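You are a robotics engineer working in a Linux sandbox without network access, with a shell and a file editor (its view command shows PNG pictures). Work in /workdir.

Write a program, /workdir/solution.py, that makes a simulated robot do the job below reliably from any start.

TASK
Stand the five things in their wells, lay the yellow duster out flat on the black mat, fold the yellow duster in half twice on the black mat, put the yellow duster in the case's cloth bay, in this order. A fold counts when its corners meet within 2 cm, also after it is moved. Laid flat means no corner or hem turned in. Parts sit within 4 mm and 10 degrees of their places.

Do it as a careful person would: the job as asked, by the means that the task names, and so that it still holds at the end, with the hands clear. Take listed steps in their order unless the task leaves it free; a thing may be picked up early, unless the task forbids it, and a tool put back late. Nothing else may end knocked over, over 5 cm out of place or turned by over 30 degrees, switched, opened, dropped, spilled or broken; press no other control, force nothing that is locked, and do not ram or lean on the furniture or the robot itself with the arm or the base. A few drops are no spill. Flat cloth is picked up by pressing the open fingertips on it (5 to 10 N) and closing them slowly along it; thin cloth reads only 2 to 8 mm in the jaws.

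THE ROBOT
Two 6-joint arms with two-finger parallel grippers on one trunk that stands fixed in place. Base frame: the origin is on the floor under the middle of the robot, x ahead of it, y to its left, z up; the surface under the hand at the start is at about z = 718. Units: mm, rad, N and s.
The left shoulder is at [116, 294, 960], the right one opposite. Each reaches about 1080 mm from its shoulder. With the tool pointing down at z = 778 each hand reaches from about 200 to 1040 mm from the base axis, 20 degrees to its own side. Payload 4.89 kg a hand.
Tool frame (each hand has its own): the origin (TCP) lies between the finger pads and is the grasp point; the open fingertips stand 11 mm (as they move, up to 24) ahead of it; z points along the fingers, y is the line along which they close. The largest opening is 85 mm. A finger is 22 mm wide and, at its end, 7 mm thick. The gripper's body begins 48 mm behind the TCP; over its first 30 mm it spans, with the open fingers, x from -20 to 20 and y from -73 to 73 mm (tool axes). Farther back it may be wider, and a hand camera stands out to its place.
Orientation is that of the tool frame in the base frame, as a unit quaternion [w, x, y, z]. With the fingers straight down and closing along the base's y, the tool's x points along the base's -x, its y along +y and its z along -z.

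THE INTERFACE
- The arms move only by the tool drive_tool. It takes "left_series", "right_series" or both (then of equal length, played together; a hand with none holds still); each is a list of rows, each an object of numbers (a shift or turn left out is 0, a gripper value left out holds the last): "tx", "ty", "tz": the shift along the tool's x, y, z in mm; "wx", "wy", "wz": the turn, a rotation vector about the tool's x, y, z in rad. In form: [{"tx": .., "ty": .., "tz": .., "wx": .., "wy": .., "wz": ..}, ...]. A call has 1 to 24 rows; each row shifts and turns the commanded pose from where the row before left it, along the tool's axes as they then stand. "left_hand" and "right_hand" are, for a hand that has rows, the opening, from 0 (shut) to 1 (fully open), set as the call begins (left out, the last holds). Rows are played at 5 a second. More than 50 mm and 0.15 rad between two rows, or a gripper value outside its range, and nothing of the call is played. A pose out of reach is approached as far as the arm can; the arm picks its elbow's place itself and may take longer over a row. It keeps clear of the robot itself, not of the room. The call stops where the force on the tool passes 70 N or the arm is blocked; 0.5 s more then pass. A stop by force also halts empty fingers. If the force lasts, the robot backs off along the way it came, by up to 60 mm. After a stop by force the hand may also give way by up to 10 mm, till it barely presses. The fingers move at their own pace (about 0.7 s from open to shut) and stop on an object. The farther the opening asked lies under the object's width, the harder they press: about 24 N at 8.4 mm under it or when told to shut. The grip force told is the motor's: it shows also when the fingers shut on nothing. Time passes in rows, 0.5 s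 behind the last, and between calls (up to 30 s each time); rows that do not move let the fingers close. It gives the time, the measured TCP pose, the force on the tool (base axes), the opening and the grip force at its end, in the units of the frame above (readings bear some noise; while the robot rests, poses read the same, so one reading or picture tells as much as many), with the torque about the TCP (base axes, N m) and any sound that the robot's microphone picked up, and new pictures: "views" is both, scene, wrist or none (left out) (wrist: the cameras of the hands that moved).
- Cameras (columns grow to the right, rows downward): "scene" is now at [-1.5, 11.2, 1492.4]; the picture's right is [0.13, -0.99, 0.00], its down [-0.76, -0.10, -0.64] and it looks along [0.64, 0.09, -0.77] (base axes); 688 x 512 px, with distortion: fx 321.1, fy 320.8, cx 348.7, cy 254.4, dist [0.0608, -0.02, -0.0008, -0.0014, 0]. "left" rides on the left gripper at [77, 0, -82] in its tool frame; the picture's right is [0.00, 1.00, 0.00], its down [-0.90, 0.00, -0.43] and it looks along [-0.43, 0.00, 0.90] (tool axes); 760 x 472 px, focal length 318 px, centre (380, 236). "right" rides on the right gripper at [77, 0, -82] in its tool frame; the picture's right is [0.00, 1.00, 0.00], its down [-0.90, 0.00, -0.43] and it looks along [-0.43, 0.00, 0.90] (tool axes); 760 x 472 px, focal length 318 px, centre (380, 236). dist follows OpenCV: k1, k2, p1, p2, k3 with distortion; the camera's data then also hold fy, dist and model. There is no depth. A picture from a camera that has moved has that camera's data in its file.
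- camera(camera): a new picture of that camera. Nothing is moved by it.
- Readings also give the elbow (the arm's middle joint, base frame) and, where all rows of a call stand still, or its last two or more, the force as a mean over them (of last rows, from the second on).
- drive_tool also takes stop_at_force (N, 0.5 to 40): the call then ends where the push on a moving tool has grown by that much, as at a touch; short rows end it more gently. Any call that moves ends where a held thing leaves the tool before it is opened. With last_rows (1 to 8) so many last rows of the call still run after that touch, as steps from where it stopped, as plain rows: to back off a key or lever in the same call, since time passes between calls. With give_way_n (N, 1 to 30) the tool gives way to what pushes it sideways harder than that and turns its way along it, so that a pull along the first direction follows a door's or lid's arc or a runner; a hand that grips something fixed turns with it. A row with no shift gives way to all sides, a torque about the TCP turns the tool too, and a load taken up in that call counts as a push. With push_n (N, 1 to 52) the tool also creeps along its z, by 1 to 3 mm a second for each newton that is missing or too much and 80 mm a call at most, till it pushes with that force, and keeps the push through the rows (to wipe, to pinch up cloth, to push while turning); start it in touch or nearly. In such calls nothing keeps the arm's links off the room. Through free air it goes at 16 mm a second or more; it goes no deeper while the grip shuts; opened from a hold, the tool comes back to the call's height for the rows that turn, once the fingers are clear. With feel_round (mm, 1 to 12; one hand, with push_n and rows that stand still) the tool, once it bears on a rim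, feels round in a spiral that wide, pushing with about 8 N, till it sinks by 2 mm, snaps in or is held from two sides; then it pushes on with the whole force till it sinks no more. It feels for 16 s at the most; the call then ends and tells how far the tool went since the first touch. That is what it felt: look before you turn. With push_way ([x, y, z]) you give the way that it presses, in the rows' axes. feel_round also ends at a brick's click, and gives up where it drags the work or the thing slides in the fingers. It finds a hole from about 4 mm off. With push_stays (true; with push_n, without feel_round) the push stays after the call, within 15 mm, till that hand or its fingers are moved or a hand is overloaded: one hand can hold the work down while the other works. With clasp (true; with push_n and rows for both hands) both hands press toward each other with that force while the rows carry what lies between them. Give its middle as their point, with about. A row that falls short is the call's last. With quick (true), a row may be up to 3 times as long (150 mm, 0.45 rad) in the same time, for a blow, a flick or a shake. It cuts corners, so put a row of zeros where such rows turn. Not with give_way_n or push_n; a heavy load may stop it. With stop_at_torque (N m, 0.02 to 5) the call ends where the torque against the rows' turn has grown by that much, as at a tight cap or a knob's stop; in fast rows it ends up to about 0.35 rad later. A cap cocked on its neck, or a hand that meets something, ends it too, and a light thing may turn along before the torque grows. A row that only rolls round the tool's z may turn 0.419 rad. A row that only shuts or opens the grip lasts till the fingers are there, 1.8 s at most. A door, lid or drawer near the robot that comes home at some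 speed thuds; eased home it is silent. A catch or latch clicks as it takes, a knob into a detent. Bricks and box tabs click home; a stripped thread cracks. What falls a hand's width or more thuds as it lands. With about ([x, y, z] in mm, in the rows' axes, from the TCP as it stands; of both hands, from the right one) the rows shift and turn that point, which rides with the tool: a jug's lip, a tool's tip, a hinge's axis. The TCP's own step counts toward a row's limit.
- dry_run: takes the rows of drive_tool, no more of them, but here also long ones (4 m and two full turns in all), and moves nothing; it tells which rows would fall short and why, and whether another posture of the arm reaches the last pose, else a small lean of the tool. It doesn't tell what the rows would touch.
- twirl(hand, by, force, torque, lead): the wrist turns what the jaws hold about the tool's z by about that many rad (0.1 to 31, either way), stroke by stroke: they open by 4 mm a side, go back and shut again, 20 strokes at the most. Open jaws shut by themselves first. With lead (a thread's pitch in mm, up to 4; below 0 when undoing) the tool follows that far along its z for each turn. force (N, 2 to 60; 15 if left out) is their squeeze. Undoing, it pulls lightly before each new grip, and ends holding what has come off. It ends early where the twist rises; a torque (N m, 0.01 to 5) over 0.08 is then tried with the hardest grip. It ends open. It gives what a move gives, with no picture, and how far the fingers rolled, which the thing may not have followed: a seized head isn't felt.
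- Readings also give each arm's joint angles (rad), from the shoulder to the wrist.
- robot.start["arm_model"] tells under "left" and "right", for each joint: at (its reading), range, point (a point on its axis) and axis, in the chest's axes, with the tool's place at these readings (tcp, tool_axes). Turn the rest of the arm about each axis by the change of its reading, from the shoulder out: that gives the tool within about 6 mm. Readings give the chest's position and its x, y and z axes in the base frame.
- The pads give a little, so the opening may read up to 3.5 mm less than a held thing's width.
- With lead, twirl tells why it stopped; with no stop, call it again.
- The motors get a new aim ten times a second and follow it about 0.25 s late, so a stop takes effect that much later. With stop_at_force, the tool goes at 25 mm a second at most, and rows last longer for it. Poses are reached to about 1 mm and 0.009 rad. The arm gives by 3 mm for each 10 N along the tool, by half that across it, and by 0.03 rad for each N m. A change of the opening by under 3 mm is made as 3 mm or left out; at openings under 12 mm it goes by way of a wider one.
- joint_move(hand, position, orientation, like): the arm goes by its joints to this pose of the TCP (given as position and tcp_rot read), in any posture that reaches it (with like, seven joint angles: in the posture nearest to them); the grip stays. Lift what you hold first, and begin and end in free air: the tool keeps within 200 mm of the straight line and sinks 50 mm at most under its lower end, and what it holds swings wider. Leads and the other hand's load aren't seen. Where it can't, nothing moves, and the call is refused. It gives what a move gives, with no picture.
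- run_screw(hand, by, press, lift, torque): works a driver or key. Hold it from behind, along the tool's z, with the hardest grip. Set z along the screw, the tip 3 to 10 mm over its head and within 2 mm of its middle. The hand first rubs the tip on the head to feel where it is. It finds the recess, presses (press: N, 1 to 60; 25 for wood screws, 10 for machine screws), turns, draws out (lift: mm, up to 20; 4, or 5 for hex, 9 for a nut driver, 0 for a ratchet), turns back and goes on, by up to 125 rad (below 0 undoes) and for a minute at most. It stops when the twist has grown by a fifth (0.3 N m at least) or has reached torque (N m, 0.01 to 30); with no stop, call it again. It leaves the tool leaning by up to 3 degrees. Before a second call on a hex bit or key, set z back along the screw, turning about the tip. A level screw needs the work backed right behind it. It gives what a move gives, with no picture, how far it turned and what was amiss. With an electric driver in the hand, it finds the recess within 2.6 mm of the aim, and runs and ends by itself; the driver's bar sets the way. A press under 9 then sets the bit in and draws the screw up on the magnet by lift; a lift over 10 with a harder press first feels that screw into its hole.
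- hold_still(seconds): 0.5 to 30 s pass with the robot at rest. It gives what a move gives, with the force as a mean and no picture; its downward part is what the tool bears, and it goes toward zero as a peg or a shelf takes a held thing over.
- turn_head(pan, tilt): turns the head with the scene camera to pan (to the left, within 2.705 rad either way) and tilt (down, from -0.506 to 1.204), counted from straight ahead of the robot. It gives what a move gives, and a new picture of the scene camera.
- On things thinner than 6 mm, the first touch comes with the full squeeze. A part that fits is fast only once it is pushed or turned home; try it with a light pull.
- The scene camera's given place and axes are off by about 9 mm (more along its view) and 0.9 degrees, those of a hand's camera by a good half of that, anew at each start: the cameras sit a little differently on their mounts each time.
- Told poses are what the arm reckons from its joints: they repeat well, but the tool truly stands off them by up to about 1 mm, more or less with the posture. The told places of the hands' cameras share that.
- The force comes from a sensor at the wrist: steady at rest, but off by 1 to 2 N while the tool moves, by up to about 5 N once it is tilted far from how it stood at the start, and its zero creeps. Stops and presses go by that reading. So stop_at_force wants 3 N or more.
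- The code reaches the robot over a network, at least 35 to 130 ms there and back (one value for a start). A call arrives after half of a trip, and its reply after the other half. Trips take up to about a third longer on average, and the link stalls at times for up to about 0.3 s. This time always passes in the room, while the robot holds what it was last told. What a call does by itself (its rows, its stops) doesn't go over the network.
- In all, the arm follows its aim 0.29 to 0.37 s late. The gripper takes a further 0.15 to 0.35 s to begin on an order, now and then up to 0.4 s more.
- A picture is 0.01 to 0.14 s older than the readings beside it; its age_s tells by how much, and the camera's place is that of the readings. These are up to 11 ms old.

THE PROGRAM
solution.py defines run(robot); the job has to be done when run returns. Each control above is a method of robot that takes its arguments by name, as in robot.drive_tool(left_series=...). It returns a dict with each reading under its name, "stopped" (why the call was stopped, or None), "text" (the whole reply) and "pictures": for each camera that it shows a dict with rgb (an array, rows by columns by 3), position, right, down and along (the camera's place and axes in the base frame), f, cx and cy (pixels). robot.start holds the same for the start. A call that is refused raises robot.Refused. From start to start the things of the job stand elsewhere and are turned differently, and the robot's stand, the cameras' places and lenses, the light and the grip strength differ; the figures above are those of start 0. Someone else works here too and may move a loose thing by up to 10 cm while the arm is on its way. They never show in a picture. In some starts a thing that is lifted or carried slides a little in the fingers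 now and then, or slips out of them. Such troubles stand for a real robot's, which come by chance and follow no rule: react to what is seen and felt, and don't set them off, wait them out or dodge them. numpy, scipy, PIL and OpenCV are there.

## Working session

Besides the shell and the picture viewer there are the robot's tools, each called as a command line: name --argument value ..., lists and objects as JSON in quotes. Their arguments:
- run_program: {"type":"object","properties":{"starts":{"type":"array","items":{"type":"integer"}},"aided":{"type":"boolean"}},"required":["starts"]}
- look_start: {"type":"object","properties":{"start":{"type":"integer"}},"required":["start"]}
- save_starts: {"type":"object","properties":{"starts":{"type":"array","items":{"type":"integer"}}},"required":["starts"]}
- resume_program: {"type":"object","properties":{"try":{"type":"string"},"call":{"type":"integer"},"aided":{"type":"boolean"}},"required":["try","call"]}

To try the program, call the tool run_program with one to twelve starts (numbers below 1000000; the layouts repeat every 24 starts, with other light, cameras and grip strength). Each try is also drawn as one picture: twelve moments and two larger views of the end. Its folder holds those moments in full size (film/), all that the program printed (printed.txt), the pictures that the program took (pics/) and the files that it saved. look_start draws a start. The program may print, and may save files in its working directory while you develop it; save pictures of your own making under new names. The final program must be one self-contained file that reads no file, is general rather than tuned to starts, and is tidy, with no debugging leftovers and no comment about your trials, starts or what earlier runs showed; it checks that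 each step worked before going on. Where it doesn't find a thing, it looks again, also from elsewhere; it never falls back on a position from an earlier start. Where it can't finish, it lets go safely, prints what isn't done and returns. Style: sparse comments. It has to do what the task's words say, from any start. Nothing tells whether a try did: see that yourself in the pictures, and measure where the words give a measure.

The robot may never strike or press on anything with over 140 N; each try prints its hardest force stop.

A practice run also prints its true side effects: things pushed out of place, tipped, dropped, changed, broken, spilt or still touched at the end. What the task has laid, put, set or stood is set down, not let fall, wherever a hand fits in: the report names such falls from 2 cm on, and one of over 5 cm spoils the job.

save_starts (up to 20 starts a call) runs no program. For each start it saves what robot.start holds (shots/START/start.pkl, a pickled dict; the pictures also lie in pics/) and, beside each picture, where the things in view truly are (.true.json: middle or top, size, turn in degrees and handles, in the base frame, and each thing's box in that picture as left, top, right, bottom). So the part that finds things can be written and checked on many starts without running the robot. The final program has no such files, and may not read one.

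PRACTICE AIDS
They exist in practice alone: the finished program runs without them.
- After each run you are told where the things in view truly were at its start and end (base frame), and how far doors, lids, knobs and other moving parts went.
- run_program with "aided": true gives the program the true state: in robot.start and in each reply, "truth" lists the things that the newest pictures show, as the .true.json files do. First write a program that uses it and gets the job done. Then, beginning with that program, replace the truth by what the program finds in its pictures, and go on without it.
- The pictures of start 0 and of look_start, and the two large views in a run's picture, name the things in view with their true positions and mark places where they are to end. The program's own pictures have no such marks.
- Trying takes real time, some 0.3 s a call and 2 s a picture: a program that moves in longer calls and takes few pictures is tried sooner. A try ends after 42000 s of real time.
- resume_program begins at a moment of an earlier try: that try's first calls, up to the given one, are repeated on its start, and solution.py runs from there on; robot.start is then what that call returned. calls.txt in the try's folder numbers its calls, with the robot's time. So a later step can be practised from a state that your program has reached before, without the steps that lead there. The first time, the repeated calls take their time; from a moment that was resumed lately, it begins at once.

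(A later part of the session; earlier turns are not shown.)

```bash
cd /workdir && cat src/h_fold.py
```

```text
# ---------------------------------------------------------------- handling the duster

PINCH_LEVEL = 26.0
# To lay hanging cloth down, the hands go along rows of: way still to go, height, lean where the reach calls for it.
# Drawn in over the table's edge, its tips can't be tucked under; elsewhere they have to meet the mat at a slant.
OVER_EDGE = [(415, 370, 0.9), (395, 280, 0.75), (315, 160, 0.45), (195, 85, 0.15), (0, 48, 0)]
AT_A_SLANT = [(415, 370, 0.9), (390, 335, 0.8), (250, 280, 0.6), (110, 115, 0.3), (50, 70, 0.1), (-25, 48, 0)]
# Ways to draw the duster out and what each is worth: bearing, and 1 if the held hem leads or -1 if it is turned over.
DRAWS = {(90, 1): 1.0, (180, 1): 1.0, (-90, 1): 0.85, (90, -1): 0.7, (180, -1): 0.7, (-90, -1): 0.6}
# Way beyond a corner and height of the shut fingertips as they pat it down.
PAT = [(-45, 60), (-45, 13), (-45, 13), (-18, 11), (-8, 3), (-8, 2), (-8, 2), (-8, 2), (-8, 60)]
# Several layers are clamped where an end or a corner hangs over one of the table's edges.
EDGES = [Frame([TABLE[1], MAT[1], 0], 0.0), Frame([MAT[0], TABLE[2], 0], -np.pi / 2)]
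# Rows of x from that edge, height, lean and opening for the fingertip that goes under them: to clamp them, to turn
# the halved duster's end over onto its far end, and to hoist the folded one. TOW runs along the bay's diagonal.
CLAMP = [(40, 30, 0.45, 76), (37, -25, 0.6, 76), (7, -45, 0.85, 76), (7, 4, 0.85, 76), (7, 4, 0.85, 50),
         (7, 4, 0.85, 25), (7, 4, 0.85, 0)]
FAR_END = -221
TURN_OVER = [(12, 70, 0.5, 0), (12, 130, 0.25, 0), (-48, 128, 0, 0), (FAR_END + 110, 95, -0.3, 0),
             (FAR_END + 52, 55, -0.3, 0), (FAR_END + 30, 26, -0.3, 0)]
HOIST = [(12, 70, 0.6, 0), (-10, 160, 0.5, 0), (-70, 270, 0.4, 0)]
TOW = [(-125, 260, 0.8, 0), (-125, 234, 0.8, 0), (-38, 194, 0.6, 0), (20, 138, 0.6, 0), (46, 82, 0.5, 0),
       (68, 36, 0.5, 28)]

# facing is the angle from the open side to the end or corner that is clamped, aside the clamp's way from its middle.
Course = collections.namedtuple("Course", "facing overhang aside rows in_case")


class Folder(Packer):
    """track is where the duster was last clamped; gathered points to the hem that the last pinch has shortened, and
    open_side is the bearing of the side where the hems of the first fold meet."""
    track, gathered, open_side = EDGES[0], np.zeros(3), 0.0

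    def send(self, goals, grip=None):
        """Takes the hands to their poses, or to rest if they have none, in the order that works."""
        goals = {hand: goals.get(hand) or self.rest(hand) for hand in HANDS}
        for hands in ([self.hand, self.idle], [self.idle, self.hand], [self.hand, self.idle]):
            with contextlib.suppress(Trouble):
                if not any(self.travel(hand, *goals[hand], grip=grip) for hand in hands):
                    return
            for hand in hands:
                with contextlib.suppress(Trouble):
                    self.park(hand)
        raise Trouble("there is no free way for the hands")

    def floor(self, point):
        """Height over the table of what lies under a point of the bench frame."""
        return -self.clearance(self.bench.to_room([at_height(point, 0)]))[0]

    def see_cloth(self, target):
        try:
            self.park(self.idle)
        except Trouble:
            self.send({})
        views = [view for yaw in (2.0, 0, -2.0)
                 for view in self.look_from(self.hand, target, 470 if on_mat(target) else 380, np.pi / 2 + yaw, 0.05)]
        return Spread(views, self.bench, self.white, 3 + np.clip(self.floor(target), 0, BAY_FLOOR))

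    def find_cloth(self, first=MAT):
        for target in (first, self.bench.to_local(self.case.origin), MAT, MAT + [0, 200, 0], np.array([0, -170, 0])):
            with contextlib.suppress(Trouble):
                spread = self.see_cloth(target)
                return spread if length(spread.middle - target) < 160 else self.see_cloth(spread.middle)
        raise Trouble("the duster is not to be seen")

    def hand_paths(self, hand, side, splays, rows):
        """Poses and joints with which a hand can follow one end of a line, with its camera outward or inward."""
        chain = self.chain[hand]
        for roll in (side > 0, side < 0):
            path = []
            for x, y, height, angle, span, lean in rows:
                splay = np.interp(height, (45, 100), splays)
                p = self.bench.to_room([x, y, height] + heading(angle) * (span / 2 + 18 * splay) * side)
                rot = turn(UP * (self.bench.yaw + angle)) @ turn([lean, 0, 0]) @ turn([0, splay * side, 0])
                rot = rot @ facing(np.pi * roll)
                q = chain.solve(p, rot, margin=0.05)
                if q is None or q[2] < 0.25 or p[0] < 210 or path and np.abs(q - path[-1][2]).max() > 1:
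                    break
                path.append((p, rot, q))
            else:
                yield path

    def paths(self, stations):
        """Ways for the hands to carry a line through stations: its middle (x, y), height, bearing, span and lean.

        A line with no span takes one hand. Two hands lean apart as far as their wrists need.
        """
        rows, obstacles = [stations[0]], self.obstacles()
        for first, last in zip(stations, stations[1:]):
            count = int(length(np.subtract(last, first) * [1, 1, 1, 150, 1, 150]) / 30) + 1
            rows += list(np.linspace(first, last, count + 1)[1:])
        rows.append(rows[-1] + [0, 0, 60, 0, 0, 0])
        teams = [(HANDS, splays) for splays in ((0, 0), (0.1, 0.1), (0.1, 0.2), (0.1, 0.3), (0.1, 0.42), (0.2, 0.42))]
        for team, splays in teams if rows[0][4] else [([self.hand], (0, 0)), ([self.idle], (0, 0))]:
            for sides in ((-1, 1), (1, -1)):
                for paths in itertools.product(*(self.hand_paths(*end, splays, rows) for end in zip(team, sides))):
                    moments = ([self.balls(hand, *state, hand_balls(50)) for hand, state in zip(team, states)]
                               for states in zip(*paths))
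                    if all((len(arms) < 2 or gap_between(*arms) > 38) and obstacles.gap(np.vstack(arms)) > 0
                           for arms in moments):
                        yield {hand: [state[:2] for state in path[:-1]] for hand, path in zip(team, paths)}

    def edge_path(self, track, course):
        """The least splay, and the poses, with which the hand clamps the cloth on a track and follows the course."""
        chain, obstacles, rest = self.chain[self.hand], self.obstacles(), self.rest(self.idle)
        idle = self.balls(self.idle, *rest, self.chain[self.idle].solve(*rest), hand_balls(85))
        trunk = Obstacles([block(Frame([0, 0, 0], 0.0), box) for box in TRUNK])
        legs = [(self.bench.beyond(track), CLAMP + course.rows),
                (self.case.beyond(Frame([0, 0, 0], -np.pi / 4)), course.in_case)]
        for splay, roll in itertools.product((0, 0.2, -0.2, 0.4, -0.4, 0.6, -0.6), (0, np.pi)):
            path, last = [], None
            for frame, (x, height, lean, opening) in ((frame, row) for frame, leg in legs for row in leg):
                axes = frame.axes @ turn([0, lean, 0])
                rot = axes @ turn([splay, 0, 0]) @ facing(np.pi / 2 + roll)
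                p = frame.to_room([x, course.aside, height]) - rot[:, 2] * tip_reach(opening) - axes[:, 0] * opening / 2
                q = chain.solve(p, rot)
                if q is None or q[2] < 0.3 or path and np.abs(q - last).max() > 3:
                    break
                arm = self.balls(self.hand, p, rot, q, hand_balls(opening))
                if obstacles.gap(arm) < -1 or gap_between(arm, idle) < 35 or trunk.gap(arm[arm[:, 3] < 50]) < 25:
                    break
                path, last = path + [(p, rot)], q
            else:
                return abs(splay), path
        return np.inf, None

    def press(self, paths, opening):
        """Presses the open fingertips on the cloth where the paths begin."""
        poses = {hand: path[0] for hand, path in paths.items()}
        self.send({hand: (p + UP * 70, rot) for hand, (p, rot) in poses.items()}, opening)
        self.follow({hand: [(p + UP * rise, rot) for rise in (12, 5, 0, 0, 0, 0)] for hand, (p, rot) in poses.items()},
                    step=20)
        self.jaws(dict.fromkeys(poses, opening), rows=3, push_n=6)

    def let_go(self, hands, opening=44):
        self.jaws(dict.fromkeys(hands, opening), rows=4)
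        self.follow({hand: [compose(self.pose(hand), (UP * -60, np.eye(3)))] for hand in hands}, step=25)

    def carry(self, paths, step):
        """Takes what the hands hold to the end of the paths, or else back to where it was."""
        done = 1
        for _ in range(3):
            if not self.follow({hand: path[done:] for hand, path in paths.items()}, step=step):
                return
            done += np.argmin(sum(length([p for p, _ in path[done:]] - self.pose(h)[0]) for h, path in paths.items()))
        self.follow({hand: path[done:0:-1] for hand, path in paths.items()}, step=20)

    def shift(self, paths, opening, thickest, step):
        """Pinches the cloth and carries it along the paths. Returns the hands whose pinch was empty or too thick."""
        self.press(paths, opening)
        self.jaws(dict.fromkeys(paths, 0), rows=5, push_n=6)
        poor = [hand for hand in paths if not 0.6 < self.width(hand) < thickest]
        if not poor:
            self.carry(paths, step)
        self.let_go(list(paths))
        return poor

    def axis(self, spread, course):
        """The line through the folded duster's middle, from its far end to the one that is to be clamped."""
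        corners = spread.square()[0]
        middles = (corners + np.roll(corners, 1, axis=0)) / 2
        return max(((ends[i - 2], ends[i]) for ends in (middles, corners) for i in range(4)),
                   key=lambda line: unit(line[1] - line[0]) @ heading(self.open_side + course.facing))

    def slide_out(self, spread, size, track, course):
        """Presses on the folded duster and slides it till it hangs over the table's edge.

        track is a frame on that edge, in the bench frame. Returns the one on which the duster then truly lies.
        """
        for _ in range(4):
            far, near = self.axis(spread, course)
            angle = bearing(near - far)
            middle, goal = far + heading(angle) * size / 2, track.to_room([course.overhang - size / 2, 0, 0])
            askew = wrap(angle - track.yaw)
            if np.all(np.abs((goal - middle) @ track.axes + UP * askew) < [4, 10, 0.06]):
                return Frame(far - heading(angle) * track.to_local(far)[0], angle)
            pivot = MAT if abs(askew) > 0.4 else middle
            legs = [(middle, askew), (pivot, askew), (pivot, 0), (goal + unit(goal - pivot) * 1.5, 0)]
            paths = next((paths for yaw in (track.yaw + np.pi / 2, track.yaw) for paths in self.paths(
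                [(*p[:2], PINCH_LEVEL - 2, yaw + turned, 0, 0) for p, turned in legs])), None)
            if not paths:
                break
            self.press(paths, 60)
            self.follow({hand: [(at_height(p, self.pose(hand)[0][2]), rot) for p, rot in path]
                         for hand, path in paths.items()}, step=16, swing=0.11, push_n=6)
            self.open_side += sum(rotvec(self.pose(hand)[1] @ path[0][1].T)[2] for hand, path in paths.items())
            self.let_go(list(paths), 60)
            spread = self.find_cloth(goal)
        raise Trouble("the duster won't slide to the table's edge")

    def choose_track(self, spread, course, failed):
        """The handiest place on the table's edges from which the hand can follow the course."""
        efforts = {}
        for edge, y in itertools.product(EDGES, np.arange(-105, 106, 21)):
            track = edge.beyond(Frame([0, y, 0], 0.0))
            splay = sum(self.edge_path(track.beyond(Frame([0, 15 * k, 0], 0.05 * k)), course)[0] for k in (-1, 0, 1))
            swing = abs(wrap(edge.yaw - self.open_side - course.facing)) * spread.share ** 2
            efforts[track] = (abs(track.to_local(spread.middle)[1]) + 130 * splay ** 2 + 500 * swing
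                              + sum(200 for other in failed if length(other.origin - track.origin) < 50))
        return min(efforts.items(), key=lambda item: item[1])

    def clamp(self, spread, *courses):
        """Clamps all layers for the handiest of the courses. Returns the hand's path along it."""
        def stopped(i):
            return self.follow({self.hand: [path[i]] * 2}, step=12, grip={self.hand: CLAMP[i][3]})

        size, failed = length(np.subtract(*self.axis(spread, courses[0]))), []
        for _ in range(4):
            track, effort, course = min(((*self.choose_track(spread, course, failed), course) for course in courses),
                                        key=lambda choice: choice[1])
            if effort == np.inf:
                break
            with contextlib.suppress(Trouble):
                self.track = self.slide_out(spread, size, track, course)
                if path := self.edge_path(self.track, course)[1]:
                    self.send({self.hand: path[0]}, CLAMP[0][3])
                    done = next((i for i in range(1, len(CLAMP)) if stopped(i)), len(CLAMP)) - 1
                    if CLAMP[done][3] == 0 and self.width(self.hand) > 0.6:
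                        return path[done:]
                    for i in range(done, -1, -1):
                        stopped(i)
            failed.append(track)
            spread = self.find_cloth()
        raise Trouble("the duster could not be taken at the table's edge")

    def far_end_shift(self):
        """How far the end that lies on the mat has been drawn beyond its planned place."""
        planned = self.bench.beyond(self.track).beyond(Frame([FAR_END, 0, 0], 0.0))
        xs = np.arange(-50, 90)
        self.jaws({self.hand: 0})
        depth = cloth_depth(self.look(self.hand), planned.grid(xs, np.arange(-100, 100), 3), self.white, 0.15)[40:-40]
        hem = xs[np.nonzero((depth[:, :-1] < 0) & (depth[:, 1:] > 0))[1]] + 0.5
        return planned.axes[:, 0] * (np.median(hem) if len(hem) > 40 else 0)

    def sweeps(self, spread, first, last, degrees, flip):
        """Paths that lift the duster by two holds on a hem, or by one, and draw it out over the mat."""
        a, b = (spread.ring[hold.index] + np.cross(UP, hold.along) * 8 for hold in (first, last))
        span, toward = length(b - a), np.radians(degrees)
        angle = bearing(b - a if span else first.along)
        end = angle + wrap(toward + flip * np.pi / 2 - angle)
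        aside = (SIDE / 2 - MARGIN - span / 2) * (int(last.before_corner) - int(first.after_corner)) / 2 * (span > 0)
        drop = np.hypot(SIDE - 15, SIDE - MARGIN - span)
        level = PINCH_LEVEL + max(min(self.floor(a), self.floor(b)), 0)
        course = OVER_EDGE if degrees > 0 else AT_A_SLANT
        for leaning, short in ((0, 0), (flip, 0), (flip, -25), (0, 25), (0, 60)):
            beyond = (drop - 300) * 0.65 * (degrees > 0) - short
            places = [MAT + heading(end) * aside + heading(toward) * (130 + beyond - way) for way, _, _ in course]
            stations = [(*(a + b)[:2] / 2, height, angle, span, 0) for height in (level, level + 70)]
            stations += [(*(spread.middle + MAT)[:2] / 2, drop + 40, angle, span, 0.3 * leaning),
                         (*places[0][:2], drop + 60, end, span, course[0][2] * leaning)]
            stations += [(*p[:2], height, end, span, lean * leaning) for p, (_, height, lean) in zip(places, course)][1:]
            yield from self.paths(stations)

    def shake_out(self, spread, shunned, draws):
        """Lifts and draws out the duster in the most promising way.

        Places where a pinch was poor are added to shunned; a draw that leaves it only nearly flat loses in worth.
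        """
        def promise(choice):
            gaps = [length(spread.ring[hold.index] - place) for hold in choice[1:] for place in shunned]
            return choice[0] * (0.1 if min(gaps, default=99) < 25 else 1)

        tried, best = [], (0, None, None)
        for choice in sorted(spread.choices(), key=promise, reverse=True):
            _, first, last = choice
            if promise(choice) > best[0] and all(abs(first.index - i) + abs(last.index - k) > 20 for i, k in tried):
                tried.append((first.index, last.index))
                for draw, worth in sorted(draws.items(), key=lambda item: -item[1]):
                    swing = wrap(np.radians(draw[0] + 90 * draw[1]) - bearing(first.along))
                    worth *= promise(choice) * (1 - abs(swing) / 15)
                    paths = worth > best[0] and next(self.sweeps(spread, first, last, *draw), None)
                    best = (worth, draw, paths) if paths else best
        _, draw, paths = best
        if not paths:
            raise Trouble("the duster is out of reach")
        thickest = 2.65 if len(shunned) < 2 and spread.share < 0.7 else 30
        before, places = list(shunned), {hand: self.bench.to_local(paths[hand][0][0]) * [1, 1, 0] for hand in paths}
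        shunned += places.values()
        poor = self.shift(paths, 50, thickest, 45)
        shunned[:] = poor and before + [places[hand] for hand in poor]
        self.gathered = heading(np.radians(draw[0]))
        if spread.share > 0.85:
            draws[draw] *= 0.75
            draws.update({key: worth / max(draws.values()) for key, worth in draws.items()})

    def pat(self, spread):
        """Pushes corners of the open duster that stand up outward and down. Tells whether there were any."""
        curls = spread.curls()
        for corner in curls:
            outward = unit(corner - spread.middle)
            paths = next(self.paths([(*(corner + outward * way)[:2], tip_reach(0) + height,
                                      bearing(outward) + np.pi / 2, 0, 0) for way, height in PAT]), None)
            if paths:
                with contextlib.suppress(Trouble):
                    self.send({hand: path[0] for hand, path in paths.items()}, 0)
                    self.carry(paths, 8)
        return bool(curls)

    def fold(self, spread):
        """Lifts the flat duster by its middle line and lays it down doubled."""
        corners = spread.square()[0]
        middles = (corners + np.roll(corners, 1, axis=0)) / 2 + 2 * self.gathered
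        lines = sorted([middles[::2], middles[1::2]], key=lambda line: abs(line[1] - line[0])[1])
        for over_edge, toward, way, aside, (a, b) in itertools.product(
                (True, False), (np.pi / 2, np.pi), (90, 55, 20), (0, 35, -35), lines):
            track = Frame(MAT + turn(UP * toward) @ [way, aside, 0], toward)
            edge = -inside(track.grid(-np.arange(900), [0]), TABLE).sum()
            course = [(edge - 50, 205), (edge - 45, 120), (edge + 40, 95)] if over_edge else [
                (edge + 30, 205), (edge + 35, 170), (edge + 150, 130)]
            course += [(-60, 62), (0, 42)]
            angle, span = bearing(b - a), length(b - a) - 40
            for swing in sorted((wrap(toward + side * np.pi / 2 - angle) for side in (-1, 1)), key=abs):
                stations = [(*(a + b)[:2] / 2, height, angle, span, 0) for height in (PINCH_LEVEL, course[0][1])]
                stations += [(*track.to_room([x, 0, height]), angle + swing, span, 0) for x, height in course]
                for paths in self.paths(stations):
                    self.open_side = toward + np.pi
                    return self.shift(paths, 44, 6, 22)
        raise Trouble("the duster is out of reach")

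    def fold_again(self, spread):
        """Takes the halved duster by one end, near its loose corners, and turns that over onto the other."""
        path = self.clamp(spread, *(Course(side * np.pi / 2, 30, -30 * side, TURN_OVER, []) for side in (-1, 1)))
        self.carry({self.hand: path[:4]}, 20)
        # A deeper hold draws the far end along and also lengthens the held end, so its shift counts twice.
        # The hold also puckers the end, which draws its corners in.
        shift = 2 * self.far_end_shift() + 3 * heading(self.bench.yaw + self.open_side)
        self.carry({self.hand: [(p + shift, rot) for p, rot in path[3:]]}, 20)
        self.let_go([self.hand])

    def stow(self, spread):
        """Lifts the folded duster by its four corners, so that they stay together, and draws it into the bay."""
        course = Course(wrap(self.open_side - self.track.yaw) / 2, 39, 0, HOIST, TOW)
        self.carry({self.hand: self.clamp(spread, course)}, 18)
        self.let_go([self.hand], TOW[-1][3])

    def stowed(self, spread):
        within = inside(self.case.to_local(self.bench.to_room(spread.ring)), BAY).all()
        return within and spread.smooth() and spread.square()[1] < 13 and 0.225 < spread.share < 0.275

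    def fold_and_stow(self):
        """Goes on from what each look shows, and begins anew from the flat duster where a step has gone wrong."""
        made, shunned, draws, target = -1, [], dict(DRAWS), MAT
        for _ in range(16):
            spread = self.find_cloth(target)
            if self.pat(spread):
                spread = self.find_cloth()
            folds, target = spread.folds(), MAT
            if made == 2 and self.stowed(spread):
                return
            made = folds if folds is not None and folds <= made + 1 and on_mat(spread.ring).all() else -1
            try:
                if made < 0:
                    self.shake_out(spread, shunned, draws)
                elif made < 2:
                    draws = dict(DRAWS)
                    (self.fold_again if made else self.fold)(spread)
                else:
                    self.stow(spread)
                    target = self.bench.to_local(self.case.to_room([30, 0, 0]))
            except Trouble as trouble:
                print(f"Looking again: {trouble}.")
        raise Trouble("the duster won't lie flat" if made < 0 else "the duster won't stay folded")
```

```bash
cd /workdir && cat src/a_base.py src/c_space.py
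```

```text
"""Packs the guitar care case: five things into their wells, then the duster, flattened and folded twice."""
import collections
import contextlib
import functools
import itertools

import cv2
import numpy as np
from scipy import ndimage, optimize
from scipy.spatial.transform import Rotation

HANDS = ("left", "right")
UP = np.array([0.0, 0.0, 1.0])
LENS = np.array([77.0, 0.0, -82.0])
ROW, STILL = ("tx", "ty", "tz", "wx", "wy", "wz"), {"tx": 0.0}


class Trouble(Exception):
    """A step that could not be carried out."""


# ---------------------------------------------------------------- geometry

def unit(v):
    v = np.asarray(v, float)
    return v / max(np.linalg.norm(v), 1e-9)


def length(v):
    return np.linalg.norm(v, axis=-1)


def turn(rotvec):
    return Rotation.from_rotvec(rotvec).as_matrix()


def rotvec(matrix):
    return Rotation.from_matrix(matrix).as_rotvec()


def heading(angle):
    return np.array([np.cos(angle), np.sin(angle), 0.0])


def bearing(v):
    return np.arctan2(v[1], v[0])


def wrap(angle, period=2 * np.pi):
    return (angle + period / 2) % period - period / 2


def at_height(p, z):
    return np.array([p[0], p[1], z], float)


def tool_axes(along, closing):
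    z = unit(along)
    y = unit(closing - z * (closing @ z))
    return np.column_stack([np.cross(y, z), y, z])


def compose(a, b):
    """Poses are pairs of a place and axes; this is b, given in the frame of a."""
    return a[0] + a[1] @ b[0], a[1] @ b[1]


def inverse(a):
    return -a[1].T @ a[0], a[1].T


def facing(yaw, lean=0.0):
    """Fingers down and leaning toward yaw, with the camera behind them."""
    return turn(UP * yaw) @ turn([0, np.pi - lean, 0])


# ---------------------------------------------------------------- arms

class Chain:
    """Kinematic model of one arm."""
    JOINTS = [0, 1, 3, 4, 5, 6]

    def __init__(self, model, chest):
        self.zero = np.array(model["at"])[self.JOINTS]
        self.range = np.array(model["range"])[self.JOINTS]
        self.points = np.array(model["point"])[self.JOINTS] + chest
        self.axes = np.array([unit(a) for a in np.array(model["axis"])[self.JOINTS]])
        self.skews = [np.cross(np.eye(3), a) for a in self.axes]
        self.tcp = np.array(model["tcp"]) + chest
        self.tool = Rotation.from_matrix(np.array(model["tool_axes"]).T).as_matrix()
        self.base = self.points[0]
        lateral, out = self.axes[1], np.cross(self.axes[1], UP)
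        wrist = self.points[4] + self.axes[4] * ((self.points[5] - self.points[4]) @ self.axes[4])
        self.upper, self.fore = [length(np.cross(v, lateral)) for v in np.diff(self.points[1:4], axis=0)]
        self.link, self.hand = length(wrist - self.points[4]), length(self.tcp - wrist)
        self.side = (wrist - self.base) @ lateral
        self.signs = np.sign([self.axes[0][2], 1, 1, 1, self.axes[4] @ out, self.axes[5][2]])
        self.zero_posture = self.posture(self.tcp, self.tool)

    def forward(self, q):
        rot, shift, points, axes = np.eye(3), np.zeros(3), [], []
        for point, axis, skew, angle in zip(self.points, self.axes, self.skews, q - self.zero):
            points.append(rot @ point + shift)
            axes.append(rot @ axis)
            rot = rot @ (np.eye(3) + np.sin(angle) * skew + (1 - np.cos(angle)) * skew @ skew)
            shift = points[-1] - rot @ point
        return rot @ self.tcp + shift, rot @ self.tool, np.array(points), np.array(axes)

    def solve(self, p, rot, margin=0.1):
        """Elbow-up joint angles for a pose, or None."""
        angles = self.posture(p, rot)
        if angles is None:
            return None
        q = self.zero + (angles - self.zero_posture) * self.signs
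        q[5] = wrap(q[5])
        return q if np.all((q > self.range[:, 0] + margin) & (q < self.range[:, 1] - margin)) else None

    def posture(self, p, rot):
        wrist = p - rot[:, 2] * self.hand - self.base
        span = length(wrist[:2])
        if span < abs(self.side) + 60:
            return None
        yaw = bearing(wrist) - np.arcsin(self.side / span)
        local = np.array([heading(yaw), heading(yaw + np.pi / 2), UP])
        wrist, (x, _, z) = local @ wrist, (local @ rot).T
        if abs(z[1]) > 0.95:
            return None
        link = unit([-z[2], 0, z[0]])
        out, _, high = wrist - link * self.link
        cosine = (out ** 2 + high ** 2 - self.upper ** 2 - self.fore ** 2) / (2 * self.upper * self.fore)
        if abs(cosine) > 1:
            return None
        elbow = np.arccos(cosine)
        rise = np.arctan2(high, out) + np.arctan2(self.fore * np.sin(elbow), self.upper + self.fore * cosine)
        roll = np.arctan2(-link @ (local @ rot[:, 1]), -link @ x)
        return np.array([yaw, -rise, elbow, np.arctan2(link[2], link[0]) - rise + elbow, np.arcsin(z[1]), roll])


class Body:
    """The robot, with its latest readings and straight-line moves."""

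    def __init__(self, robot):
        self.robot = robot
        self.reading = robot.start
        chest = np.array(robot.start["chest position"])
        self.chain = {h: Chain(robot.start["arm_model"][h], chest) for h in HANDS}

    def pose(self, hand):
        w, x, y, z = self.reading[hand + "_tcp_rot"]
        return np.array(self.reading[hand + "_position"]), Rotation.from_quat([x, y, z, w]).as_matrix()

    def joints(self, hand):
        return np.array(self.reading[hand + "_joint angles"])[Chain.JOINTS]

    def width(self, hand):
        return self.reading[hand + "_width"]

    def force(self, hand):
        return np.array(self.reading[hand + "_force"])

    def wrench(self, hand):
        return np.array([self.reading[hand + "_force"], self.reading[hand + "_ft_torque"]])

    def drive(self, **arguments):
        self.reading = self.robot.drive_tool(**arguments)
        return self.reading["stopped"]

    def follow(self, paths, step=45.0, swing=0.14, grip=None, **options):
        """Takes each hand through its poses, all in time with each other. Returns why it stopped early, if so."""
        rows, aims = {h: [] for h in paths}, {h: [] for h in paths}
        last = {h: self.pose(h) for h in paths}
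        for goals in zip(*paths.values()):
            legs = {h: (p - last[h][0], rotvec(last[h][1].T @ rot)) for h, (p, rot) in zip(paths, goals)}
            count = int(max(max(length(s) / step, length(w) / swing) for s, w in legs.values())) + 1
            for h, (shift, spin) in legs.items():
                for i in range(count):
                    local = (last[h][1] @ turn(spin * i / count)).T @ shift
                    values = np.concatenate([local, spin]) / count
                    rows[h].append(dict(zip(ROW, values.tolist())))
                    aims[h].append(last[h][0] + shift * (i + 1) / count)
            last = dict(zip(paths, goals))
        openings = {h + "_hand": float(np.clip(mm / 85, 0, 1)) for h, mm in (grip or {}).items()}
        for first in range(0, len(next(iter(rows.values()))), 24):
            stopped = self.drive(**{h + "_series": r[first:first + 24] for h, r in rows.items()}, **openings, **options)
            if stopped:
                return stopped
            if any(length(self.pose(h)[0] - aims[h][first:first + 24][-1]) > 15 for h in paths):
                return "an arm fell short"
            openings = {}
        return None

    def move(self, hand, p, rot=None, grip=None, **options):
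        rot = self.pose(hand)[1] if rot is None else rot
        return self.follow({hand: [(p, rot)]}, grip=None if grip is None else {hand: grip}, **options)

    def jaws(self, openings, rows=1, **options):
        series = {h + "_series": [STILL] * rows for h in openings}
        return self.drive(**series, **{h + "_hand": float(np.clip(mm / 85, 0, 1)) for h, mm in openings.items()},
                          **options)


# ---------------------------------------------------------------- the bench

# Sizes in the bench frame: origin on the table under the cloth bay's middle, x toward the mat, y toward the back.
MAT, MAT_HALF = np.array([365.6, -31.6, 0.0]), 210.0
BOARD_TOP, BAY_FLOOR, WELL_FLOOR, FOAM_TOP = 12.0, 17.0, 24.0, 42.5
RIM, RIM_HALF = (-68.5, 0.2, 44.5, (374.4, 223.3)), 0.9
TABLE = (-604, 588, -278, 620, -60, 0)
BOARD = (-280, 140, -239, 121, 0, BOARD_TOP)
CASE = (-258, 121, -115, 115, 0, BAY_FLOOR)
BAY = (-113, 113, -109, 109)
WALLS = [(-258, -113, -115, 115, 0, 44), (113, 121, -115, 115, 0, 44),
         (-113, 113, -115, -109, 0, 44), (-113, 113, 109, 115, 0, 44)]
KEEP_OUT = [(270, 480, 335, 620, 0, 1500), (-1200, -215, -1200, -298, -60, 48), (-1200, -330, -1200, -300, 0, 110)]
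TRUNK = [(-300, 150, -400, 400, 0, 810), (-300, 75, -130, 130, 0, 1600), (0, 176, 234, 354, 0, 1000),
         (0, 176, -354, -234, 0, 1000)]
WELLS = {"tin": (-215.4, -12.3, 52.8), "tuner": (-184.3, -78.1, 43.1, 25.1), "slide": (-144.6, -12.1, 24.9),
         "oil": (-147.8, 64.9, 29.7), "cleaner": (-217.8, 64.7, 38.8)}


def inside(points, box, grow=0.0):
    x, y = points[..., 0], points[..., 1]
    return (x > box[0] - grow) & (x < box[1] + grow) & (y > box[2] - grow) & (y < box[3] + grow)


def on_mat(points, grow=0.0):
    return np.abs(points - MAT)[..., :2].max(axis=-1) < MAT_HALF + grow


def tip_reach(opening):
    """How far the fingertips stand ahead of the TCP."""
    return np.sqrt(57.15 ** 2 - (opening / 2 - 5) ** 2) - 33


def hand_balls(opening):
    """The hand as balls (x, y, z, radius) in the tool frame."""
    half, tip = opening / 2, tip_reach(opening)
    finger = [(x, half + 3.7, tip - back, 3.7) for x in (-8, 0, 8) for back in (3, 11, 19, 27)]
    finger += [(x, y, z, r) for x in (-7, 7) for y, z, r in (
        (half + 8, tip - 38, 8), (half + 18, tip - 56, 13), (half * 0.6 + 38, -50 - half / 2, 13), (52, -85, 17),
        (15, -68, 15))]
    finger = np.array(finger)
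    return np.vstack([finger, finger * [1, -1, 1, 1], [(0, 0, z, 43) for z in (-110, -150, -195, -242)],
                      [(80, 0, -93, 31), (50, 0, -110, 22)]])


def placed(balls, p, rot):
    return np.column_stack([p + balls[:, :3] @ rot.T, balls[:, 3]])


def arm_balls(chain, q):
    _, _, points, axes = chain.forward(q)
    elbow = points[2] + axes[2] * 131
    links = [(points[0], points[1], 3, 62), (points[1], elbow, 9, 54), (elbow, points[2], 3, 57),
             (points[2], points[3], 9, 42), (points[3] - axes[3] * 20, points[4], 5, 44),
             (points[4] - axes[4] * 10, points[4] + axes[4] * 110, 4, 44)]
    return np.vstack([np.column_stack([np.linspace(a, b, n), np.full(n, r)]) for a, b, n, r in links])


def gap_between(these, those):
    return (length(these[:, None, :3] - those[:, :3]) - these[:, 3:] - those[:, 3]).min()


class Obstacles:
    """Boxes and cylinders, each given as (middle, axes, half sizes, whether round)."""

    def __init__(self, solids):
        self.middles, self.axes, self.halves, self.round = (np.array(part) for part in zip(*solids))

    def gap(self, balls):
        local = np.abs((balls[None, :, :3] - self.middles[:, None]) @ self.axes)
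        local[self.round, :, 0] = length(local[self.round, :, :2])
        local[self.round, :, 1] = -1e3
        beyond = local - self.halves[:, None]
        return (length(np.maximum(beyond, 0)) + np.minimum(beyond.max(axis=2), 0) - balls[:, 3]).min()


def block(frame, box):
    low, high = np.array(box[::2], float), np.array(box[1::2], float)
    return frame.to_room((low + high) / 2), frame.axes, (high - low) / 2, False


def sketch(points, slant, level):
    """Rough colours of the bench, seen along slant at points that lie at the given level."""
    table, foam = (points + slant / slant[2] * (z - level) for z in (0, FOAM_TOP))
    colours = np.empty(points.shape, np.float32)
    colours[:] = 180, 175, 170
    colours[on_mat(table)] = 85, 75, 72
    colours[inside(table, BOARD)] = 170, 125, 95
    colours[inside(foam, CASE) | inside((foam + 2 * table) / 3, CASE)] = 120, 50, 50
    colours[inside(foam, CASE, -6)] = 135, 120, 122
    colours[inside(foam, BAY)] = 90, 82, 80
    for x, y, *size in WELLS.values():
        offset = np.abs(foam[..., :2] - [x, y]) / np.array(size) * 2
        colours[(length(offset) if len(size) == 1 else offset.max(axis=-1)) < 1] = 50
    return colours


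def match_sketch(view, guess, middle, half, level, span, yaws, step):
    """Slides and turns a part of the sketch over a picture. Gives the best likeness and its bench frame."""
    ticks = np.arange(-int(np.hypot(*half) / step), int(np.hypot(*half) / step) + 1) * step
    field = np.arange(-int(span / step) - len(ticks) // 2, int(span / step) + len(ticks) // 2 + 1) * step
    ground = Frame(guess.to_room([*middle, 0]), 0.0)
    points = ground.grid(field, field, level)
    seen = view.sample(view.clear, points) > 0.5
    picture = np.clip(view.sample(view.smooth, points), 50, 180)
    picture[~seen] = picture[seen].mean(axis=0) if seen.any() else 0
    best = (0.0, guess)
    for yaw in guess.yaw + yaws:
        local = Frame([*middle, 0], -yaw).grid(ticks, ticks)
        used = np.all(np.abs(local[..., :2] - middle) < half, axis=-1) & ~on_mat(local, -70)
        pattern = sketch(local, (view.place - guess.origin) @ turn(UP * yaw), level)
        pattern = (pattern - pattern[used].mean(axis=0)) * used[..., None]
        weights = used.astype(np.float32)
        spread = cv2.matchTemplate((picture ** 2).sum(axis=2), weights, cv2.TM_CCORR) - sum(
            cv2.matchTemplate(c, weights, cv2.TM_CCORR) ** 2 for c in cv2.split(picture)) / used.sum()
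        likeness = cv2.matchTemplate(picture, pattern, cv2.TM_CCORR) / np.sqrt(
            np.maximum(spread, 100 * used.sum()) * (pattern ** 2).sum())
        _, score, _, spot = cv2.minMaxLoc(likeness)
        if score > best[0]:
            centre = ground.to_room([*field[np.array(spot) + len(ticks) // 2], 0])
            best = (score, Frame(centre - turn(UP * yaw) @ [*middle, 0], yaw))
    return best


def box_outline(x, y, z, size, count):
    along = np.linspace(-0.38, 0.38, count)[:, None]
    sides = [np.array(side) for side in ((1, 0, 0), (-1, 0, 0), (0, 1, 0), (0, -1, 0))]
    return (np.vstack([[x, y, z] + (s / 2 + along * np.cross(UP, s)) * [*size, 0] for s in sides]),
            np.repeat(sides, count, axis=0))


def well_rims(names):
    rims = []
    ring = np.array([heading(a) for a in np.linspace(0, 2 * np.pi, 32, endpoint=False)])
    for x, y, *size in (WELLS[name] for name in names):
        rims.append(([x, y, FOAM_TOP] + ring * size[0] / 2, ring) if len(size) == 1
                    else box_outline(x, y, FOAM_TOP, size, 8))
    return [np.vstack(part) for part in zip(*rims)]


def finger_edges(view):
    """Points, outward directions and tangents of the outline of the open finger pads."""
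    edges = [((11, y, 7.5), (0, 0, 1), (0, 1, 0)) for y in np.linspace(44.5, 47.8, 6)]
    edges += [((-11, 42.9, z), (0, -1, 0), (0, 0, 1)) for z in np.linspace(-20, 5, 12)]
    edges += [((11, 49.1, z), (0, 1, 0), (0, 0, 1)) for z in np.linspace(2, 6, 4)]
    points, outward, along = np.vstack([edges, np.multiply(edges, [1, -1, 1])]).transpose(1, 0, 2) @ view.tool[1].T
    return points + view.tool[0], outward, along


def spot_fingers(view, steady):
    """Points on the pads' outline, and the pixels at which they stand out most from the background."""
    points, outward, _ = finger_edges(view)
    ticks = np.arange(-16, 16.1, 1.25)
    shifts = np.array(list(itertools.product(ticks, ticks, ticks * 1.4))) @ view.axes.T
    outer, inner = (view.sample(steady, points + outward * side + shifts[:, None]) for side in (1.2, -1.2))
    return points, view.project(points + shifts[np.minimum(outer - inner, 40).sum(axis=1).argmax()])


def calibrate(sightings, bench, fixed=False):
    """Fits a camera's mount, and the bench frame unless it is fixed, to the edges of wells, mat and fingers.

    sightings pairs each view with where the bench roughly seems to be in it, and the middle of what it shows.
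    """
    scale = np.array([1, 1, 1, 1e-3, 1e-3, 1e-3])
    marks, outward = (np.vstack(part) for part in zip(well_rims(WELLS), box_outline(*MAT, [2 * MAT_HALF] * 2, 14)))
    views = [view for view, _, _ in sightings]
    steady = np.mean([np.minimum(view.grey, 140) for view in views], axis=0)

    def applied(x):
        for view in views:
            view.remount(x[:6] * scale)
        return bench if fixed else Frame(bench.origin + x[6:9], bench.yaw + x[9] * 1e-3)

    def rough_errors(x):
        frame = applied(x)
        errors = [view.project(frame.to_room(points)) - pixels for view, points, pixels in rough]
        return np.append(np.vstack(errors + [views[0].project(pad_points) - pad_pixels]), x * ([0.2] * 6 + [0.01] * 4))

    def edge_errors(x):
        points = applied(x).to_room(marks)
        return np.concatenate([np.sum((view.project(points if own is None else own) - pixels) * normals, axis=1)[found]
                               for view, own, pixels, normals, found in edges] + [x / 20])

    x = np.zeros(10)
    applied(x)
    rough = [(view, points, view.project(seeming.to_room(points))) for view, seeming, middle in sightings
             for points in [box_outline(*middle, (200, 200), 2)[0]]]
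    pad_points, pad_pixels = spot_fingers(views[0], steady)
    x = optimize.least_squares(rough_errors, x, loss="soft_l1", f_scale=2).x
    for reach in (7, 4, 2):
        frame = applied(x)
        sides = outward @ frame.axes.T
        edges = [(view, None, *find_edges(view, frame.to_room(marks), sides, np.cross(UP, sides), reach, view.clear))
                 for view in views]
        edges += [(view, pads[0], *find_edges(view, *pads, reach, steady >= 0, steady, 8))
                  for view in views for pads in [finger_edges(view)]]
        fit = optimize.least_squares(edge_errors, x, loss="soft_l1" if reach > 4 else "cauchy", f_scale=reach / 4)
        x = fit.x
    if np.sum(np.abs(fit.fun) < 1) < 30 * len(views):
        raise Trouble("the pictures of the bench don't agree")
    return x[:6] * scale, applied(x)


def fit_case(case, sights, wells, reaches, with_rim=True):
    """Shifts and turns the case's frame onto the edges of empty wells and of its red rim.

    sights pairs each view with its usable part. Also gives the share of the edges that fit.
    """
    def varied(x):
        return Frame(pivot + [x[0], x[1], 0] + turn(UP * x[2] / 300) @ (case.origin - pivot), case.yaw + x[2] / 300)

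    def errors(x):
        return np.concatenate([np.sum((view.project(varied(x).to_room(local)) - pixels) * normals, axis=1)[found]
                               for view, local, pixels, normals, found in edges] + [x * [0.3, 0.3, stiffness]])

    def marks(view):
        if wells:
            yield *well_rims(wells), view.grey
        if with_rim:
            points, outward = box_outline(*RIM, 30)
            outward = outward * np.sign(np.sum((points - case.to_local(view.place)) * outward, axis=1))[:, None]
            logs = np.log(view.smooth + 12)
            yield points + outward * RIM_HALF, outward, 100 * (logs[..., 1] - logs[..., 0])

    pivot, stiffness = (case.origin, 0.3) if with_rim else (case.to_room(well_rims(wells)[0].mean(axis=0)), 10)
    x = np.zeros(3)
    for reach in reaches:
        frame = varied(x)
        edges = [(view, local, *find_edges(view, frame.to_room(local), sides, np.cross(UP, sides),
                                           max(2, reach * view.scale(pivot)), usable, image))
                 for view, usable in sights for local, outward, image in marks(view)
                 for sides in [outward @ frame.axes.T]]
        fit = optimize.least_squares(errors, x, loss="soft_l1" if reach > 3 else "cauchy", f_scale=max(0.7, reach / 4))
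        x = fit.x
    return varied(x), np.sum(np.abs(fit.fun) < 1.5) / (len(fit.fun) + 10)


def settle_on_mat(view, bench):
    """Corrects the small error of one picture's pose by the mat's border."""
    marks, outward = box_outline(*MAT, [2 * MAT_HALF] * 2, 30)
    marks, outward = bench.to_room(marks), outward @ bench.axes.T

    def errors(x):
        view.remount(mount + x * [1, 1, 1, 3e-3, 3e-3, 3e-3])
        return np.append(np.sum((view.project(marks) - pixels) * normals, axis=1)[found], x * 0.5)

    x, clear, mount = np.zeros(6), view.clear, view.mount
    for reach in (5, 2):
        pixels, normals, found = find_edges(view, marks, outward, np.cross(UP, outward), reach, clear, least=10)
        x = optimize.least_squares(errors, x, loss="soft_l1", f_scale=0.5).x
        errors(x)
```

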